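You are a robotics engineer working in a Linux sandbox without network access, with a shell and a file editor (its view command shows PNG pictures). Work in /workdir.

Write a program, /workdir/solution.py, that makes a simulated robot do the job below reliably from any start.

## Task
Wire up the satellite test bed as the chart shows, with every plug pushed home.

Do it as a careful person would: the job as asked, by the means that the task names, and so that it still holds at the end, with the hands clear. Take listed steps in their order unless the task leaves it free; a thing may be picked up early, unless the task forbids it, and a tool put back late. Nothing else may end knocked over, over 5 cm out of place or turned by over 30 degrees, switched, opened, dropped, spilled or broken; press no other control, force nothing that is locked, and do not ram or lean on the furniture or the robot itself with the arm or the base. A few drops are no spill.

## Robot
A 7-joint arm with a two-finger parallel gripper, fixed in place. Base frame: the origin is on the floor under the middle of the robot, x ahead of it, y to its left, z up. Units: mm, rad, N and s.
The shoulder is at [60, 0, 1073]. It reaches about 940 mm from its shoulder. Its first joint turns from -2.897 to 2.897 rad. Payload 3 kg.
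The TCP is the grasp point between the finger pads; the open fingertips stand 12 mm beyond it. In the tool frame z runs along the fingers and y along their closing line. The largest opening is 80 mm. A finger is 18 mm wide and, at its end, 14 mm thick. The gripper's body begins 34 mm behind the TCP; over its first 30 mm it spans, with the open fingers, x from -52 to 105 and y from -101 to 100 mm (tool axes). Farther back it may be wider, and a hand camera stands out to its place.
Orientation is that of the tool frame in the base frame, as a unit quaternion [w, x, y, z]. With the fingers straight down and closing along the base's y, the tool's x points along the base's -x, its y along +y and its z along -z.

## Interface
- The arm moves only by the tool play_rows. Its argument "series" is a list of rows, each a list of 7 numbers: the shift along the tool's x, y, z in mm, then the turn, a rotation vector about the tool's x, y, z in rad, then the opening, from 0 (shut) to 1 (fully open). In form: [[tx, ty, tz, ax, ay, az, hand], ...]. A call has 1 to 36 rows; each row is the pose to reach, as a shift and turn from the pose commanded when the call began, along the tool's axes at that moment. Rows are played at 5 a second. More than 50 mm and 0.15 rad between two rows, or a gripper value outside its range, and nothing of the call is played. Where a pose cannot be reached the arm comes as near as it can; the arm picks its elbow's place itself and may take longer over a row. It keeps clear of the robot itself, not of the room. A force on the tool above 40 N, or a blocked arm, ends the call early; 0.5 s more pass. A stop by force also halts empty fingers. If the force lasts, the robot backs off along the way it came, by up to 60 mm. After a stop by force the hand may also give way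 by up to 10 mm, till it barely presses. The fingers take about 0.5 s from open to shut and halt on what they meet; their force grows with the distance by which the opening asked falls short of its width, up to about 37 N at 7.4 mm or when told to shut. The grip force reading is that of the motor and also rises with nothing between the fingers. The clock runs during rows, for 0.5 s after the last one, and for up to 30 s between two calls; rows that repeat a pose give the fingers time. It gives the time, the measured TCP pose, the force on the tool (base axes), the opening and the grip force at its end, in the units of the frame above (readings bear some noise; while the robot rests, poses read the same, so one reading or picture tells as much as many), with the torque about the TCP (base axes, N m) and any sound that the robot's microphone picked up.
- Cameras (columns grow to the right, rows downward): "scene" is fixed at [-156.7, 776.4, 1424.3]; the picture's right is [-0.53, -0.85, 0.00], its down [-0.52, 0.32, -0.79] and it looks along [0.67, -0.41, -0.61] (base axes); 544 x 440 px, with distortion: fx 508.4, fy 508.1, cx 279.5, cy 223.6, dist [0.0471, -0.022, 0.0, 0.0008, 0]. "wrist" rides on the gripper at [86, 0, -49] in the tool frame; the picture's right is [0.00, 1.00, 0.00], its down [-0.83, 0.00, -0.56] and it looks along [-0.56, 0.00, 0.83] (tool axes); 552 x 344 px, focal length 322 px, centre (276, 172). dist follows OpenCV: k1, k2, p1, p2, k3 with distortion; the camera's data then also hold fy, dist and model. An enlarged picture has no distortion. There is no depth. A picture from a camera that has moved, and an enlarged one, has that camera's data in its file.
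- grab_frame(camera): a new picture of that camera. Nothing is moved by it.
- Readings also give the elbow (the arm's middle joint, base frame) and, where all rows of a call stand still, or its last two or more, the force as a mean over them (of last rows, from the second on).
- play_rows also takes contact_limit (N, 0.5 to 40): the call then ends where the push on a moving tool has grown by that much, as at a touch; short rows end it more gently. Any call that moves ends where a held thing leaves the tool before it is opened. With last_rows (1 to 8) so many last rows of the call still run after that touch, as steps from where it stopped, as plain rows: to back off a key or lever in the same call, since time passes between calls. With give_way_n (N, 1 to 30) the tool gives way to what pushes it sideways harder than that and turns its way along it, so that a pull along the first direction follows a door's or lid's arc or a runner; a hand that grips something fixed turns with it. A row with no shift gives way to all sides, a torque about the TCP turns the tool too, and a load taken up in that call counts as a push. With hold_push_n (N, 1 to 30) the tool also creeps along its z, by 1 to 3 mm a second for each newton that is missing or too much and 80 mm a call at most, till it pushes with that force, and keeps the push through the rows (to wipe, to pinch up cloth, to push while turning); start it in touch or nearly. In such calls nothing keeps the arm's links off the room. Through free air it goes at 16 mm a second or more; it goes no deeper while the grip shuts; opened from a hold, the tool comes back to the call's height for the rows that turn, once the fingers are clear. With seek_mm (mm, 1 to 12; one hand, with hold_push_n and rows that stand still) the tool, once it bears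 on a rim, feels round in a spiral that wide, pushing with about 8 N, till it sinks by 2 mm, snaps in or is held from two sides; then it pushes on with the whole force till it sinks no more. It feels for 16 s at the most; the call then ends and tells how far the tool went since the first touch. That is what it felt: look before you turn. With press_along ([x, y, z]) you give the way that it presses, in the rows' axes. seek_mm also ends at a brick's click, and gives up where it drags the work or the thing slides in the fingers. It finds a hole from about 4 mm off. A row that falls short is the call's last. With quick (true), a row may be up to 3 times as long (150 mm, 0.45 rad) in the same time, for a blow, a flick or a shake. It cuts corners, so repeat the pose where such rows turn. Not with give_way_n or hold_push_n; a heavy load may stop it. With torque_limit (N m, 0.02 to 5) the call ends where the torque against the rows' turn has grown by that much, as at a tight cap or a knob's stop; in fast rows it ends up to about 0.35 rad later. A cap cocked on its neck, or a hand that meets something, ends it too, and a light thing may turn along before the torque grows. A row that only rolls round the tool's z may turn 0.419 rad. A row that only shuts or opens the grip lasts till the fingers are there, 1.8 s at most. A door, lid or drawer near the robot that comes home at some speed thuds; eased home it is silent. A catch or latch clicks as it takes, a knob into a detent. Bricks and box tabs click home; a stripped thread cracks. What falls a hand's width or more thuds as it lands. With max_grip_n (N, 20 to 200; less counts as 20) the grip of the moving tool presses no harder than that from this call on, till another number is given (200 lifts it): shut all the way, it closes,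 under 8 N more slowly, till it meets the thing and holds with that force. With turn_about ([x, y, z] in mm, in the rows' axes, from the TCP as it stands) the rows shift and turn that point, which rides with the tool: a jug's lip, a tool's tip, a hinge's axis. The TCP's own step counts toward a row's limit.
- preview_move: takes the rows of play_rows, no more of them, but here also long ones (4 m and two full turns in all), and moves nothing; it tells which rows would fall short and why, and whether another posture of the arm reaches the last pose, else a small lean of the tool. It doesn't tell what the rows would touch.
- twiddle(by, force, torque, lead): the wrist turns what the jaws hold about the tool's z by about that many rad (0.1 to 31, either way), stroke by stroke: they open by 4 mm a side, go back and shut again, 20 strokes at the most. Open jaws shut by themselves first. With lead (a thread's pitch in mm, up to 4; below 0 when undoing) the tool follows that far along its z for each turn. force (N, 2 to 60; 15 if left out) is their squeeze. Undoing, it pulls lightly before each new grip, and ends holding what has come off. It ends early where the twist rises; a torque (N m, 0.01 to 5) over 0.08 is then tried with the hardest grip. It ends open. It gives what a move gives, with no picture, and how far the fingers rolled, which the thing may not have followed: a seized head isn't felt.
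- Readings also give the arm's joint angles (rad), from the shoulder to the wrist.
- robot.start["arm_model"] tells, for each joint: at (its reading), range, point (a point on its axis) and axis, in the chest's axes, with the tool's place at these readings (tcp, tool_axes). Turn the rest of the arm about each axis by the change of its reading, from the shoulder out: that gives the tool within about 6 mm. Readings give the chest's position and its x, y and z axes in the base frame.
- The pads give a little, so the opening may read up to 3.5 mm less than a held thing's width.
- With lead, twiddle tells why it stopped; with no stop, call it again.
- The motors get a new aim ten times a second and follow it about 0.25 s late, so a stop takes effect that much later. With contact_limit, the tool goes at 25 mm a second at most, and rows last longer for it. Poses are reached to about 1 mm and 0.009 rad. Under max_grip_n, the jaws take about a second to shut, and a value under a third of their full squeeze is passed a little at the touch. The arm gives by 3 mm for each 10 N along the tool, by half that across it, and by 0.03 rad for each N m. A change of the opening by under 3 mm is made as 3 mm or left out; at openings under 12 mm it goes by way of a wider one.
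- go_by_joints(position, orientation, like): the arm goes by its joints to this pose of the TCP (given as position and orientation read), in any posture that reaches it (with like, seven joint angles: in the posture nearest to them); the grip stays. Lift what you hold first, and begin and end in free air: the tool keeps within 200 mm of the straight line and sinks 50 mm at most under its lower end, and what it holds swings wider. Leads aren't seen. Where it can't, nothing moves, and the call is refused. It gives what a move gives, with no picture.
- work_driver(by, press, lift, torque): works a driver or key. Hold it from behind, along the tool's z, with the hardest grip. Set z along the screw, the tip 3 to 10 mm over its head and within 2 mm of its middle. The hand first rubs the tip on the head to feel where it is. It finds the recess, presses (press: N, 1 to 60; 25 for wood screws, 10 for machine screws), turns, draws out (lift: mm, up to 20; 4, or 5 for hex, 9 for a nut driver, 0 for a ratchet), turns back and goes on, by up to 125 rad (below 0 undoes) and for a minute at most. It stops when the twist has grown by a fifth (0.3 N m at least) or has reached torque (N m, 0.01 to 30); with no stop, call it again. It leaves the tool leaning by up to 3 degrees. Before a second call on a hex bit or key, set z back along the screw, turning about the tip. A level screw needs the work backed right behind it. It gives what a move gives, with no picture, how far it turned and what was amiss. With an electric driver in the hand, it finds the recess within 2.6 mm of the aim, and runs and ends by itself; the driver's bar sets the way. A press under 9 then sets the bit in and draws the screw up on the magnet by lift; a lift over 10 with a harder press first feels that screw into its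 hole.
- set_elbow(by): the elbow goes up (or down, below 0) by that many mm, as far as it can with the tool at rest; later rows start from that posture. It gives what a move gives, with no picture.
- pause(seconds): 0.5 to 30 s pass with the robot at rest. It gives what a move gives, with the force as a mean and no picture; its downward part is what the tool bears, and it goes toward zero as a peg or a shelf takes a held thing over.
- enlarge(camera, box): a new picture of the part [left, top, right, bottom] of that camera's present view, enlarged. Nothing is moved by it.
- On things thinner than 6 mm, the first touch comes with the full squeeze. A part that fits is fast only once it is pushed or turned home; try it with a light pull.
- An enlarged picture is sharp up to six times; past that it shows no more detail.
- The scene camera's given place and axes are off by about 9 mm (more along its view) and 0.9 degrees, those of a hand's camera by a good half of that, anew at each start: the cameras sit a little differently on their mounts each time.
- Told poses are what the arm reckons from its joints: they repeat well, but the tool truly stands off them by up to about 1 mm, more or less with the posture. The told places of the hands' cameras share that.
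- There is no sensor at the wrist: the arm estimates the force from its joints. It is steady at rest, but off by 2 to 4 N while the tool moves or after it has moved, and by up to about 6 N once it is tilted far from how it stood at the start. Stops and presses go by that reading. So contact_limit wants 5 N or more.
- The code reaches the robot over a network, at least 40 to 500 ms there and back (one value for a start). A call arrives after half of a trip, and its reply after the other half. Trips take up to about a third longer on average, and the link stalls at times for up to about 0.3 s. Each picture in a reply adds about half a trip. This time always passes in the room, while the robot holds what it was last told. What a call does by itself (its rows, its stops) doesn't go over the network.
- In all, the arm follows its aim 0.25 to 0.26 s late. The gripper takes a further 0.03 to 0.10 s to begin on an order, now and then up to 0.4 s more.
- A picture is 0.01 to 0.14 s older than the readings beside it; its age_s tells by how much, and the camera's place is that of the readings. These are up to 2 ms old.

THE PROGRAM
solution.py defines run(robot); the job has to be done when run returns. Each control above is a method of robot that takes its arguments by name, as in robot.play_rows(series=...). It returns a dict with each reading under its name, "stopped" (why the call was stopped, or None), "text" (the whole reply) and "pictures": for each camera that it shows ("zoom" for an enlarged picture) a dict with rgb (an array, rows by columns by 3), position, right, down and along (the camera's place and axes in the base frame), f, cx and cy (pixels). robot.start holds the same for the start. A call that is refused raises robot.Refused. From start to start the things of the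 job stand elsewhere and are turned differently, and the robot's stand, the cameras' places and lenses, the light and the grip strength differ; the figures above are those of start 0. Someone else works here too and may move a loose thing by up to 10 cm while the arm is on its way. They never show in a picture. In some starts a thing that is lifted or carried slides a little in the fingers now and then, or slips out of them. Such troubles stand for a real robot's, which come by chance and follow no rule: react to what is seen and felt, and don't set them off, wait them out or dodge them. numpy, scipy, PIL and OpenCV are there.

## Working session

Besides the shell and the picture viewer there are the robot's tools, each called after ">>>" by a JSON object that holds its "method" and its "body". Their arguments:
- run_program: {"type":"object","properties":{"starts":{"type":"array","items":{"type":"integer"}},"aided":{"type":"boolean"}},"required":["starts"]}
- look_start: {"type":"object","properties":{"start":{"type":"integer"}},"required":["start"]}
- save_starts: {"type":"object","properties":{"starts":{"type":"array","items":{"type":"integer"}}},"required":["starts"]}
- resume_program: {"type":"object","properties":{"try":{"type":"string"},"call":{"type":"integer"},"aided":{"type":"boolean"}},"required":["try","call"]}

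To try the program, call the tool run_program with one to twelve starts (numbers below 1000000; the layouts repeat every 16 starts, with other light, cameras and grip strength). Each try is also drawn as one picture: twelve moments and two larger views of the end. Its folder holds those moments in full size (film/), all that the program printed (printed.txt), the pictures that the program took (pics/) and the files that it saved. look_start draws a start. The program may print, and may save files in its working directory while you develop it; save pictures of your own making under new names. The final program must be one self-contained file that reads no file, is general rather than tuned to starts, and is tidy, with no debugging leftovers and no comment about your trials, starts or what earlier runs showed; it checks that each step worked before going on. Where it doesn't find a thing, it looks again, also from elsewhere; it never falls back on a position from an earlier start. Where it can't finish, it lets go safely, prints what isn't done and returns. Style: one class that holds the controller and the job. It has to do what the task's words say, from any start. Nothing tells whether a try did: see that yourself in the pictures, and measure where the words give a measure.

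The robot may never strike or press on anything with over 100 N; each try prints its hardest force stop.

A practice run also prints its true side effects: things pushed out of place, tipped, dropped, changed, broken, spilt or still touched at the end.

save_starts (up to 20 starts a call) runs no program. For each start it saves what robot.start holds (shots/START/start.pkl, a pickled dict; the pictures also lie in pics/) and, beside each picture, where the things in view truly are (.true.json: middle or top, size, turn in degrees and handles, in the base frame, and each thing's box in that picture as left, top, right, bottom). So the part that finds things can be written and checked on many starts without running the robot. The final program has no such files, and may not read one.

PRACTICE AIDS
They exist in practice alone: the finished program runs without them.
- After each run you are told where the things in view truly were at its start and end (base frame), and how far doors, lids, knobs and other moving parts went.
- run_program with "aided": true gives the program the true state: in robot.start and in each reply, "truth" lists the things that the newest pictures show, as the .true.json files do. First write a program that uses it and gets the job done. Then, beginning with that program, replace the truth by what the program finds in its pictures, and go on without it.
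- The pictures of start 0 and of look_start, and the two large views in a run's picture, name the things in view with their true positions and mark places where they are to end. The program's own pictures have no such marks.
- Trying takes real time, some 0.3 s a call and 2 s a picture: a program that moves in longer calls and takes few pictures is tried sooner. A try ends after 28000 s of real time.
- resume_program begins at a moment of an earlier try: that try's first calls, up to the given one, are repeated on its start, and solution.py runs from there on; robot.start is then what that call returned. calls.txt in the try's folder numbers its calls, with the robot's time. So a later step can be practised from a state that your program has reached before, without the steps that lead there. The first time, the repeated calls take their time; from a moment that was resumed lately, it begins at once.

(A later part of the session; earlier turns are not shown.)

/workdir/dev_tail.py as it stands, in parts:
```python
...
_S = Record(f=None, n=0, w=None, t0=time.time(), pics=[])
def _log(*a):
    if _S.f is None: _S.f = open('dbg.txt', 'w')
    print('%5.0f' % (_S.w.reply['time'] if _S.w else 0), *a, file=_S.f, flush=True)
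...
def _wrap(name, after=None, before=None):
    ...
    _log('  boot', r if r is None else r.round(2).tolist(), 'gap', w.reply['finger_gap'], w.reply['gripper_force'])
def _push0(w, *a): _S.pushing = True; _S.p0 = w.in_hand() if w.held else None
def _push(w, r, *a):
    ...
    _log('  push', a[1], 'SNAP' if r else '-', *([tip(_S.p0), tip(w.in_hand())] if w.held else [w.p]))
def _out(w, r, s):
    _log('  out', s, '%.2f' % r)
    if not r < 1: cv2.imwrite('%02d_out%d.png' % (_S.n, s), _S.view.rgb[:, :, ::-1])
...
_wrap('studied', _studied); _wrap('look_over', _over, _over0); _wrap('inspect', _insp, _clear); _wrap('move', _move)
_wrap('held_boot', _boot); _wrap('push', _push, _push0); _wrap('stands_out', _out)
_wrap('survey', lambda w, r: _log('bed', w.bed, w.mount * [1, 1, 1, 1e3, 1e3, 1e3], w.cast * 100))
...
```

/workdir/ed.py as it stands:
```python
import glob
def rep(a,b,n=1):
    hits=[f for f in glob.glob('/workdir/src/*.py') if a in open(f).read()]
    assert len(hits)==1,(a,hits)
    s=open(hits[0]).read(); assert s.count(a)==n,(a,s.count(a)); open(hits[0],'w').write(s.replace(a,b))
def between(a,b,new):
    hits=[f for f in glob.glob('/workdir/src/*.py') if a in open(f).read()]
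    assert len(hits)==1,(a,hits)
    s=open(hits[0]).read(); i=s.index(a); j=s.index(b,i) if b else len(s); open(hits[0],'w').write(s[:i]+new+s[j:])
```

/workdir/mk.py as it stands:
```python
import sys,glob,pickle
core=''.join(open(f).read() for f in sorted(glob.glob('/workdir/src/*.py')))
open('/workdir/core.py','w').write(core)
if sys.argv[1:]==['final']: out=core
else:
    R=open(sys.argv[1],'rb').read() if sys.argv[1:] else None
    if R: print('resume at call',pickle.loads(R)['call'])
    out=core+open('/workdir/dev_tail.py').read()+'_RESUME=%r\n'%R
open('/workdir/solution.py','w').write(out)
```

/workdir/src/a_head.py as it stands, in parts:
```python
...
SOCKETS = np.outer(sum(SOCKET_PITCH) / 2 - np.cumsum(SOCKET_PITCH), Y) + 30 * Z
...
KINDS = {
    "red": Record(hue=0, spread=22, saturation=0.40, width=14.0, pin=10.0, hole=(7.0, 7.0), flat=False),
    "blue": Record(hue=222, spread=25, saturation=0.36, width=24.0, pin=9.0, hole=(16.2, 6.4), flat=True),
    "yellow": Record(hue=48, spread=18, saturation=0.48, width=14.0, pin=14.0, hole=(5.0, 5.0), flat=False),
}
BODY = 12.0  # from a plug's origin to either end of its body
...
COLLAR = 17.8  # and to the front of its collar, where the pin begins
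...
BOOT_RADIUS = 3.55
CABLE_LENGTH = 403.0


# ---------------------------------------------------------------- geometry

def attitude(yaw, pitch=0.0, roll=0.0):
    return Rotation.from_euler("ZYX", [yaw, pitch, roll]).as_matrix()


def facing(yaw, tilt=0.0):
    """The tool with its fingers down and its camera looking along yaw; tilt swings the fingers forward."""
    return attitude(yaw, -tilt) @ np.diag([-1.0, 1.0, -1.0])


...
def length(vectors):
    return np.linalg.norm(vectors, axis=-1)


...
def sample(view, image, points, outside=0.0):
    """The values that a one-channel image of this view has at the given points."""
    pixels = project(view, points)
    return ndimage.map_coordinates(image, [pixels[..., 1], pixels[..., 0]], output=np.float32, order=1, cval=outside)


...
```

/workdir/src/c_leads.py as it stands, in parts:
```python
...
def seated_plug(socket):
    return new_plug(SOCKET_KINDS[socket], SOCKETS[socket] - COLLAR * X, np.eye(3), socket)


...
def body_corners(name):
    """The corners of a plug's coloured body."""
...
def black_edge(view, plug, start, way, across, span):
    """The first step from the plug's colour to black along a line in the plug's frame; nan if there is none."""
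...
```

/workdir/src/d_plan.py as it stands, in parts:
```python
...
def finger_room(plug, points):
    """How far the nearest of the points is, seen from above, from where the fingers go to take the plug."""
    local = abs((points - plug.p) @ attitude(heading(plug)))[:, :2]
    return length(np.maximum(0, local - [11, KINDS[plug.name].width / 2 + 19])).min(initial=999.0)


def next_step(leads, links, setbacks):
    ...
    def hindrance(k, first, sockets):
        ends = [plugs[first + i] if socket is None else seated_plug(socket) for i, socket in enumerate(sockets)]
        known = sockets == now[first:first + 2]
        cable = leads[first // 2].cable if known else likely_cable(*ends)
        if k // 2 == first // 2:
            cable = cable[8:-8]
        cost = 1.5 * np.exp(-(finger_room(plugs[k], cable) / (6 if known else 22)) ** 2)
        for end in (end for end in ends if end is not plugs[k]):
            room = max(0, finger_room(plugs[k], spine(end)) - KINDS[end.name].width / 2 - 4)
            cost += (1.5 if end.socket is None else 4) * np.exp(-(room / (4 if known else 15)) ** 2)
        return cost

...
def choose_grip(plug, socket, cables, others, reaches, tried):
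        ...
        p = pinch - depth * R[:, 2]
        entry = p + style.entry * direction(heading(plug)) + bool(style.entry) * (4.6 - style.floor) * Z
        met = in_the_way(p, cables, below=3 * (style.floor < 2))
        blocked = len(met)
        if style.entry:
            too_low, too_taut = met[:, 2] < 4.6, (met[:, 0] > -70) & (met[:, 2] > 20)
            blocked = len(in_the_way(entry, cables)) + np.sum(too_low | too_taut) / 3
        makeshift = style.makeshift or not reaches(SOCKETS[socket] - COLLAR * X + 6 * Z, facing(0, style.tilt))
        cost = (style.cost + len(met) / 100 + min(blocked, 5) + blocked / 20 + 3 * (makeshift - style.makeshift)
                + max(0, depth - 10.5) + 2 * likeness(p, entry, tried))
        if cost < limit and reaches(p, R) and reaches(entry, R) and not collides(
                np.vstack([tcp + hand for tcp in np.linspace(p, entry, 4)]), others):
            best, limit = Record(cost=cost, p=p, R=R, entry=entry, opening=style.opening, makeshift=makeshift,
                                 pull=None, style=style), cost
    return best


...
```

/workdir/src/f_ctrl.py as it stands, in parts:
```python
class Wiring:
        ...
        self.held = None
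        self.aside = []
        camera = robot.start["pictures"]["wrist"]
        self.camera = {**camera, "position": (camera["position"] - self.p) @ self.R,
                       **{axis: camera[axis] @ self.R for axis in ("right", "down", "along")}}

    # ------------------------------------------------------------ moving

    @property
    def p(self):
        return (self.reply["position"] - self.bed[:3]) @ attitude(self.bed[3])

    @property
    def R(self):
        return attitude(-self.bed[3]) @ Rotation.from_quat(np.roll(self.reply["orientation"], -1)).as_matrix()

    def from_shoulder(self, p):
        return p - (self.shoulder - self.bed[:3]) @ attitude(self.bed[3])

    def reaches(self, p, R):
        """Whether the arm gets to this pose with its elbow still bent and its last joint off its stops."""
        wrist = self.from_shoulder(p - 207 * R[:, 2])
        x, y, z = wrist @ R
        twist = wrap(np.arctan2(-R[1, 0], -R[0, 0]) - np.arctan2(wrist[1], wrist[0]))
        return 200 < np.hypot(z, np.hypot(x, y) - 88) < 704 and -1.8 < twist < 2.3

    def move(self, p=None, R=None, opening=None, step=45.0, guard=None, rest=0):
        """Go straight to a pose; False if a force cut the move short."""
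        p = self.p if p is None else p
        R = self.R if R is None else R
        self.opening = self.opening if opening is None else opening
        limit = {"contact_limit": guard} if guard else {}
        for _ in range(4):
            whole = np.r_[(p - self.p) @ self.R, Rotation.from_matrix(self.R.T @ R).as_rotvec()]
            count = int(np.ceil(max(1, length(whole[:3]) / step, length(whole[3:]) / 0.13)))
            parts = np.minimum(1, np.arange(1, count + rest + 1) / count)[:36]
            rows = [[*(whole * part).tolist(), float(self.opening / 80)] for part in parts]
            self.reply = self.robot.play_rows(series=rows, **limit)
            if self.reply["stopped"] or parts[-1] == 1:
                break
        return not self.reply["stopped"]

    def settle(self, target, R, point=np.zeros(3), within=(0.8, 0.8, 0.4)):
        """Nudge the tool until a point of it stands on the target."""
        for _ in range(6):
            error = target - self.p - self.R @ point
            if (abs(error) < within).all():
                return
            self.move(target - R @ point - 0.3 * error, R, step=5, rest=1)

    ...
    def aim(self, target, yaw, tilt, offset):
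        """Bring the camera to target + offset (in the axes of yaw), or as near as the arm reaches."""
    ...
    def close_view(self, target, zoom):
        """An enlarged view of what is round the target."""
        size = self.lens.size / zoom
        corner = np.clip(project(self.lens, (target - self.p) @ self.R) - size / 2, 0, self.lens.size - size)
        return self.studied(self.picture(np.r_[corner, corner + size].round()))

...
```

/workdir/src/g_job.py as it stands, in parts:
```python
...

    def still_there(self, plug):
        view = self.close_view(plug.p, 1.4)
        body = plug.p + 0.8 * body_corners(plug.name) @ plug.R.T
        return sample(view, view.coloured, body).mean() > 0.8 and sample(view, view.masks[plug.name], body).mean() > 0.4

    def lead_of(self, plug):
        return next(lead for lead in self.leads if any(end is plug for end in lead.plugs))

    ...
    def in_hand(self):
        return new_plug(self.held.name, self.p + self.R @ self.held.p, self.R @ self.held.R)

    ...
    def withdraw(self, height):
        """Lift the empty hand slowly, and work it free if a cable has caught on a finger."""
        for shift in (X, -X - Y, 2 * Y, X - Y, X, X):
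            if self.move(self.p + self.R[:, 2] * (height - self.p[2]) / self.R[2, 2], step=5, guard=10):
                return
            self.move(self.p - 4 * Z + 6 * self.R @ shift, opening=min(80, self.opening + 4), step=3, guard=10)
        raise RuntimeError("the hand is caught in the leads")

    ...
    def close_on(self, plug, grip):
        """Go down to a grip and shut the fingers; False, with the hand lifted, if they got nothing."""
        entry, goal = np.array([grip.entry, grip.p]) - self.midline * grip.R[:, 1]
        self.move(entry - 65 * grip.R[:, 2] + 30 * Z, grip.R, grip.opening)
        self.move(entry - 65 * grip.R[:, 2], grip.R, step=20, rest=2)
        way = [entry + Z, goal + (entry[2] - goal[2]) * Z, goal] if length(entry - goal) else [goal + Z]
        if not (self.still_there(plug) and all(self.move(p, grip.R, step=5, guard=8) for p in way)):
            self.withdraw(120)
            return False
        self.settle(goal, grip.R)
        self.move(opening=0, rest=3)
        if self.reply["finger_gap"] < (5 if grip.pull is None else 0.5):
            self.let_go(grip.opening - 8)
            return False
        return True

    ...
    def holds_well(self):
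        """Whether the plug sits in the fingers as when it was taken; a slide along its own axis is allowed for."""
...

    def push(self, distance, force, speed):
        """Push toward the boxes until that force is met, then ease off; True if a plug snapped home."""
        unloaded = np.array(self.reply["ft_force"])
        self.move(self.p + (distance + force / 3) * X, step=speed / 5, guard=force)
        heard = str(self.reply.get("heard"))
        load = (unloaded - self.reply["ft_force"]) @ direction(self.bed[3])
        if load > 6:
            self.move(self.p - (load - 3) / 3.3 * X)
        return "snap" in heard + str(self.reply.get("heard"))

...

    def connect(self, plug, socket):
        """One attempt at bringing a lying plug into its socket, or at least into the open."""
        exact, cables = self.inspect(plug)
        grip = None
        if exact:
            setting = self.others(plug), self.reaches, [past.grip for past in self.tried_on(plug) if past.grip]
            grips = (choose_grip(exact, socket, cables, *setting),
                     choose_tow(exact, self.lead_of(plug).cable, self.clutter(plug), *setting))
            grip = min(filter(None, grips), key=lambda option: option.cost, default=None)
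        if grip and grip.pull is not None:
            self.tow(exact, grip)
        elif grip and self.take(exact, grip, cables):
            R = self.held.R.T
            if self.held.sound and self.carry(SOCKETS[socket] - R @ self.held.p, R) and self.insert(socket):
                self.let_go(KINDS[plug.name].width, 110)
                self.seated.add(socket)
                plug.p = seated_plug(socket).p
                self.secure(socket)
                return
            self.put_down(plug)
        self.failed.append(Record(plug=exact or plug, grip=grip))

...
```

View /workdir/v/a.png

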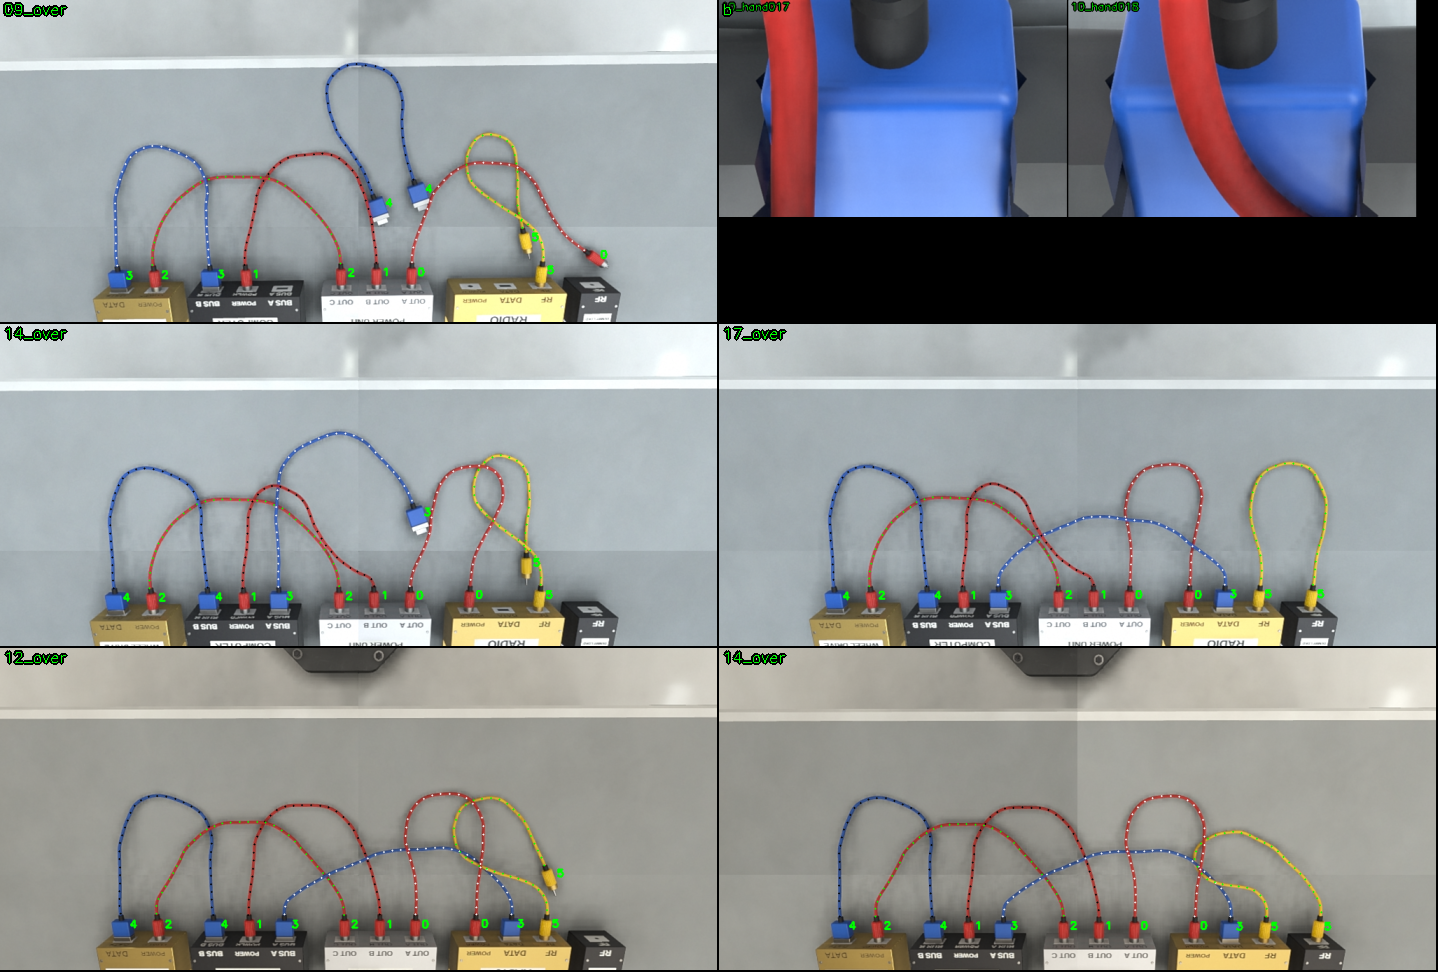

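```bash
cd /workdir && python - <<'EOF'
from ed import *
between("    def push(self","    def connect(",'''    def drive_home(self, unloaded):
        """Push toward the boxes in stages until a plug snaps home or is stuck, then ease off; True on a snap.

        The arm sags as it pushes, so each stage rises a little; it also yields to sideways forces.
        """
        def load():
            return (self.reply["ft_force"] - unloaded) @ attitude(self.bed[3])

        start, stalls, snapped = self.p, 0, self.snapped
        while not snapped and stalls < 3 and self.p[0] - start[0] < 16:
            before, (back, aside, up) = self.p, load()
            more = np.clip((PUSH + back) / ARM_STIFFNESS, -2, 8)
            shift = np.array([more, 0.15 * aside, 0.15 * up + 0.22 * more])
            if stalls:
                turns = np.arange(1, 13) * np.pi / 3
                wiggle = shift + 1.5 * np.c_[0 * turns, np.cos(turns), np.sin(turns)]
                self.play(np.c_[np.vstack([wiggle, [shift] * 3]) @ self.R, np.zeros((15, 3))])
            else:
                self.move(self.p + shift, step=1.5, rest=2)
            stalls += self.p[0] - before[0] < 0.5
            snapped = self.snapped
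        self.move(self.p + min(0, load()[0] + 2) / ARM_STIFFNESS * np.array([0.9, 0, 0.25]), step=3)
        return snapped or self.snapped

    def insert(self, socket):
        """Push the held plug into a socket; False if it couldn't be brought into the hole."""
        pin, R = KINDS[self.held.name].pin, self.held.R.T

        def short():
            return -COLLAR - self.in_hand().p[0]

        for left, up in ((0, 0), (0, 1.3), (0, -1.3), (1.5, 0), (-1.5, 0)):
            if not self.holds_well():
                break
            tip = self.held.p + (COLLAR + pin) * self.held.R[:, 0]
            before = SOCKETS[socket] + [-4, left, up]
            if self.p[2] > 50 and not self.move(before - R @ tip - 8 * X, R, step=5, guard=10):
                break
            self.move(before - R @ tip, R, step=4, guard=8)
            self.settle(before, R, tip, (1.5, 0.45, 0.45))
            unloaded = np.array(self.reply["ft_force"])
            self.move(self.p + (short() - 5) * X, step=1.2, guard=7)
            if short() < 12 and (self.drive_home(unloaded) or self.holds_well() and short() < pin - 3):
                return True
            self.move(self.p - (pin + 5 - short()) * X, step=2)
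        self.move(self.p - 15 * X, step=5)
        return False

    def stands_out(self, socket):
        """By how much the plug in a socket is short of home, from two views of its boot; nan if there is none."""
        plug, rays = seated_plug(socket), []
        for tilt, offset in ((0.3, [-150, 0, 115]), (-0.1, [-50, 0, 165])):
            self.aim(plug.p, 0, tilt, offset)
            view = self.close_view(plug.p, 3)
            foot = black_edge(view, plug, BOOT_RADIUS * Z - 4 * X, -X, Y, 26)
            ahead, _, down = plug.p + foot - view.p
            rays.append((-BODY - foot[0], ahead / down))
        (far, shallow), (near, steep) = rays
        return (near * shallow - far * steep) / (shallow - steep)

    def press_home(self, socket, out):
        """Push a plug on by its rear face, with the fingers astride its boot."""
        rear = SOCKETS[socket] - (COLLAR + BODY + out + 3) * X - 3 * Z
        R = next((facing(0, tilt) for tilt in (0, 0.1, 0.2) if self.reaches(rear + 15 * X, facing(0, tilt))), facing(0, 0.3))
        p = rear - R @ [-9, self.midline, 12]
        self.move(p + 55 * Z, R, opening=20, step=25)
        if self.move(p, R, step=5, guard=8):
            self.settle(p, R)
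            self.move(opening=9, rest=3)
            unloaded = np.array(self.reply["ft_force"])
            self.move(self.p + 4 * X, step=1.5)
            self.drive_home(unloaded)
            self.move(self.p - 3 * X, opening=20, rest=2)
        self.withdraw(110)

    def secure(self, socket):
        """See that the plug in a socket is home, and press it on if it isn't."""
        out = self.stands_out(socket)
        for allowed in (0.7, 1.1, 1.1):
            if out > allowed:
                self.press_home(socket, out)
                out = self.stands_out(socket)
        return out <= 1.1

''')
rep("CABLE_LENGTH = 403.0\n","CABLE_LENGTH = 403.0\n\nPUSH = 31.0  # N that drive a plug home\nARM_STIFFNESS = 3.0  # N for each mm that the arm is sent on against a stop\n")
between("    def move(self","    def settle(",'''    def play(self, poses, guard=None):
        rows = [[*pose.tolist(), float(self.opening / 80)] for pose in poses]
        self.reply = self.robot.play_rows(series=rows, **({"contact_limit": guard} if guard else {}))
        return not self.reply["stopped"]

    def move(self, p=None, R=None, opening=None, step=45.0, guard=None, rest=0):
        """Go straight to a pose, by step mm a row, and rest there for some rows; False if a force cut that short."""
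        p = self.p if p is None else p
        R = self.R if R is None else R
        self.opening = self.opening if opening is None else opening
        for _ in range(6):
            whole = np.r_[(p - self.p) @ self.R, Rotation.from_matrix(self.R.T @ R).as_rotvec()]
            count = int(np.ceil(max(1, length(whole[:3]) / step, length(whole[3:]) / 0.13)))
            parts = np.minimum(1, np.arange(1, count + rest + 1) / count)[:36]
            free = self.play(np.outer(parts, whole), guard)
            if not free or parts[-1] == 1:
                return free
        return False

''')
rep('''    def from_shoulder(''','''    @property
    def snapped(self):
        return "snap" in str(self.reply.get("heard"))

    def from_shoulder(''')
between("    def still_there(","    def lead_of(",'''    def still_there(self, plug, grip):
        """Whether what is to be gripped, the plug or its cable, still lies where it was found."""
        view = self.close_view(grip.p, 1.4)
        if grip.pull is not None:
            across = np.r_[grip.p[:2], 3] + np.outer(np.linspace(-6, 6, 13), grip.R[:, 1])
            return sample(view, view.masks[plug.name], across).max() > 0.5
        body = plug.p + 0.8 * body_corners(plug.name) @ plug.R.T
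        return sample(view, view.coloured, body).mean() > 0.8 and sample(view, view.masks[plug.name], body).mean() > 0.4

''')
rep("self.still_there(plug) and","self.still_there(plug, grip) and")
rep("min(blocked, 5) + blocked / 20","min(0.8 * blocked, 6.5) + blocked / 30")
rep("cost = 1.5 * np.exp(-(finger_room(plugs[k], cable)","cost = 2.2 * np.exp(-(finger_room(plugs[k], cable)")
s=open('dev_tail.py').read()
a=s.index('def _push0'); b=s.index('def _out')
s=s[:a]+'''def _tip(w):
    if not w.held: return w.p
    h = w.in_hand(); t = h.p + (COLLAR + KINDS[h.name].pin) * h.R[:, 0]; return t - SOCKETS[abs(SOCKETS[:, 1] - t[1]).argmin()] - KINDS[h.name].pin * X
def _push0(w, u): _S.pushing = True; _S.u = u; _log('  P', _tip(w))
def _push(w, r, *a): _S.pushing = False
def _play(w, r, *a):
    if _S.pushing: _log('   ', 'SNAP' * w.snapped + 'STOP' * (not r) + str(_tip(w)) + 'F%.0f,%.0f,%.0f' % tuple((w.reply['ft_force'] - _S.u) @ attitude(w.bed[3])))
_wrap('play', _play)
'''+s[b:]
s=s.replace("_wrap('push',","_wrap('drive_home',")
open('dev_tail.py','w').write(s)
EOF
python mk.py; python -c "import solution"
```

```text
(no output)
```

>>> {"method": "run_program", "body": {"starts": [16,23,31,21]}}

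```text
start 16: the program ran to its end; ended at 922 s after 530 calls; force stops 0; side effects: none; picture: runs/011_start16/film.png
truly, at the start (base frame, mm): yellow coax lead middle [314.0, 332.0, 743.0]; yellow coax plug middle [362.0, 446.0, 747.0], turned -37.0 degrees; yellow coax plug middle [409.0, 411.0, 747.0], turned -37.0 degrees; red power lead middle [244.0, 430.0, 743.0]; red power plug middle [241.0, 551.0, 747.0], turned -13.0 degrees; red power plug middle [299.0, 538.0, 747.0], turned -13.0 degrees; red power lead middle [596.0, 190.0, 744.0]; red power plug middle [609.0, 305.0, 747.0], turned -19.0 degrees; red power plug middle [666.0, 285.0, 747.0], turned -19.0 degrees; red power lead middle [534.0, 129.0, 743.0]; red power plug middle [630.0, 203.0, 747.0], turned -67.0 degrees; red power plug middle [653.0, 148.0, 747.0], turned -67.0 degrees; blue data lead middle [457.0, 288.0, 743.0]; blue data plug middle [486.0, 405.0, 747.0], turned -28.0 degrees; blue data plug middle [539.0, 377.0, 747.0], turned -28.0 degrees; blue data lead middle [737.0, 34.0, 743.0]
truly, at the end (base frame, mm): yellow coax lead middle [309.0, 517.0, 754.0]; yellow coax plug middle [363.0, 631.0, 770.0], turned -45.0 degrees; yellow coax plug middle [416.0, 578.0, 770.0], turned -45.0 degrees; red power lead middle [465.0, 387.0, 763.0]; red power plug middle [485.0, 506.0, 770.0], turned -45.0 degrees; red power plug middle [545.0, 446.0, 770.0], turned 135.0 degrees; red power lead middle [640.0, 212.0, 752.0]; red power plug middle [615.0, 374.0, 770.0], turned -44.0 degrees; red power plug middle [803.0, 188.0, 770.0], turned -45.0 degrees; red power lead middle [565.0, 268.0, 753.0]; red power plug middle [580.0, 411.0, 770.0], turned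 -45.0 degrees; red power plug middle [711.0, 280.0, 770.0], turned -45.0 degrees; blue data lead middle [518.0, 389.0, 766.0]; blue data plug middle [674.0, 316.0, 770.0], turned -49.0 degrees; blue data plug middle [449.0, 541.0, 770.0], turned -44.0 degrees; blue data lead middle [725.0, 129.0, 754.0]
The test bed is wired as the chart shows, with every plug home.

start 23: the program ran to its end; ended at 1158 s after 727 calls; force stops 0; side effects: none; picture: runs/011_start23/film.png
truly, at the start (base frame, mm): yellow coax lead middle [207.0, 482.0, 743.0]; yellow coax plug middle [289.0, 574.0, 747.0], turned -56.0 degrees; yellow coax plug middle [323.0, 525.0, 747.0], turned -56.0 degrees; red power lead middle [108.0, 700.0, 743.0]; red power plug middle [219.0, 747.0, 747.0], turned -81.0 degrees; red power plug middle [228.0, 688.0, 747.0], turned -81.0 degrees; red power lead middle [523.0, 322.0, 743.0]; red power plug middle [529.0, 443.0, 747.0], turned -17.0 degrees; red power plug middle [587.0, 425.0, 747.0], turned -17.0 degrees; red power lead middle [549.0, 185.0, 743.0]; red power plug middle [553.0, 306.0, 747.0], turned -16.0 degrees; red power plug middle [611.0, 289.0, 747.0], turned -16.0 degrees; blue data lead middle [366.0, 533.0, 743.0]; blue data plug middle [388.0, 658.0, 747.0], turned -57.0 degrees; blue data plug middle [420.0, 607.0, 747.0], turned -57.0 degrees; blue data lead middle [603.0, 226.0, 747.0]
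truly, at the end (base frame, mm): yellow coax lead middle [224.0, 750.0, 758.0]; yellow coax plug middle [292.0, 773.0, 770.0], turned -45.0 degrees; yellow coax plug middle [345.0, 720.0, 770.0], turned -45.0 degrees; red power lead middle [427.0, 520.0, 763.0]; red power plug middle [414.0, 648.0, 770.0], turned -45.0 degrees; red power plug middle [474.0, 588.0, 770.0], turned -45.0 degrees; red power lead middle [498.0, 406.0, 751.0]; red power plug middle [510.0, 552.0, 770.0], turned -45.0 degrees; red power plug middle [640.0, 421.0, 770.0], turned -45.0 degrees; red power lead middle [567.0, 352.0, 754.0]; red power plug middle [545.0, 517.0, 770.0], turned -45.0 degrees; red power plug middle [732.0, 330.0, 770.0], turned -46.0 degrees; blue data lead middle [438.0, 509.0, 758.0]; blue data plug middle [378.0, 683.0, 770.0], turned -45.0 degrees; blue data plug middle [605.0, 456.0, 770.0], turned -46.0 degrees; blue data lead middle [642.0, 257.0, 757.0]
The test bed is wired as the chart shows, with every plug home.

start 31: the program ran to its end; ended at 43 s after 55 calls; force stops 0; side effects: none; picture: runs/011_start31/film.png
truly, at the start (base frame, mm): yellow coax lead middle [299.0, 435.0, 744.0]; yellow coax plug middle [309.0, 559.0, 747.0], turned -18.0 degrees; yellow coax plug middle [365.0, 539.0, 747.0], turned -19.0 degrees; red power lead middle [132.0, 577.0, 743.0]; red power plug middle [219.0, 661.0, 747.0], turned -60.0 degrees; red power plug middle [249.0, 609.0, 747.0], turned -60.0 degrees; red power lead middle [485.0, 314.0, 743.0]; red power plug middle [554.0, 414.0, 747.0], turned -49.0 degrees; red power plug middle [593.0, 369.0, 747.0], turned -49.0 degrees; red power lead middle [578.0, 240.0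, 743.0]; red power plug middle [667.0, 322.0, 747.0], turned -62.0 degrees; red power plug middle [695.0, 269.0, 747.0], turned -62.0 degrees; blue data lead middle [340.0, 538.0, 743.0]; blue data plug middle [442.0, 604.0, 747.0], turned -72.0 degrees; blue data plug middle [461.0, 547.0, 747.0], turned -72.0 degrees; blue data lead middle [656.0, 78.0, 743.0]
truly, at the end (base frame, mm): yellow coax lead middle [299.0, 435.0, 744.0]; yellow coax plug middle [309.0, 559.0, 747.0], turned -18.0 degrees; yellow coax plug middle [365.0, 539.0, 747.0], turned -19.0 degrees; red power lead middle [132.0, 577.0, 743.0]; red power plug middle [219.0, 661.0, 747.0], turned -60.0 degrees; red power plug middle [249.0, 609.0, 747.0], turned -60.0 degrees; red power lead middle [485.0, 314.0, 743.0]; red power plug middle [554.0, 414.0, 747.0], turned -49.0 degrees; red power plug middle [593.0, 369.0, 747.0], turned -49.0 degrees; red power lead middle [578.0, 240.0, 743.0]; red power plug middle [667.0, 322.0, 747.0], turned -62.0 degrees; red power plug middle [695.0, 269.0, 747.0], turned -62.0 degrees; blue data lead middle [340.0, 538.0, 743.0]; blue data plug middle [442.0, 604.0, 747.0], turned -72.0 degrees; blue data plug middle [461.0, 547.0, 747.0], turned -72.0 degrees; blue data lead middle [656.0, 78.0, 743.0]
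Not finished: not all plugs were found. Sockets without a plug, counted from the left: [1, 2, 3, 4, 5, 6, 7, 8, 9, 10, 11, 12].

start 21: the program ran to its end; ended at 1425 s after 1064 calls; force stops 0; side effects: none; picture: runs/011_start21/film.png
truly, at the start (base frame, mm): yellow coax lead middle [210.0, 598.0, 743.0]; yellow coax plug middle [314.0, 664.0, 747.0], turned -71.0 degrees; yellow coax plug middle [333.0, 607.0, 747.0], turned -71.0 degrees; red power lead middle [103.0, 723.0, 743.0]; red power plug middle [192.0, 805.0, 747.0], turned -62.0 degrees; red power plug middle [220.0, 752.0, 747.0], turned -62.0 degrees; red power lead middle [436.0, 436.0, 743.0]; red power plug middle [521.0, 522.0, 747.0], turned -59.0 degrees; red power plug middle [552.0, 471.0, 747.0], turned -59.0 degrees; red power lead middle [516.0, 354.0, 743.0]; red power plug middle [588.0, 451.0, 747.0], turned -51.0 degrees; red power plug middle [626.0, 404.0, 747.0], turned -51.0 degrees; blue data lead middle [338.0, 508.0, 743.0]; blue data plug middle [423.0, 595.0, 747.0], turned -59.0 degrees; blue data plug middle [454.0, 543.0, 747.0], turned -59.0 degrees; blue data lead middle [571.0, 141.0, 743.0]
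truly, at the end (base frame, mm): yellow coax lead middle [184.0, 772.0, 758.0]; yellow coax plug middle [256.0, 808.0, 770.0], turned -45.0 degrees; yellow coax plug middle [309.0, 755.0, 770.0], turned -45.0 degrees; red power lead middle [483.0, 457.0, 766.0]; red power plug middle [474.0, 587.0, 770.0], turned -44.0 degrees; red power plug middle [605.0, 457.0, 770.0], turned 135.0 degrees; red power lead middle [318.0, 603.0, 761.0]; red power plug middle [379.0, 683.0, 770.0], turned 136.0 degrees; red power plug middle [439.0, 623.0, 770.0], turned -45.0 degrees; red power lead middle [535.0, 385.0, 752.0]; red power plug middle [509.0, 552.0, 770.0], turned -44.0 degrees; red power plug middle [697.0, 365.0, 770.0], turned -45.0 degrees; blue data lead middle [610.0, 312.0, 767.0]; blue data plug middle [640.0, 421.0, 770.0], turned -45.0 degrees; blue data plug middle [732.0, 329.0, 770.0], turned 135.0 degrees; blue data lead middle [467.0, 398.0, 774.0]
Not finished: too many attempts failed. Sockets without a plug, counted from the left: [3].
```

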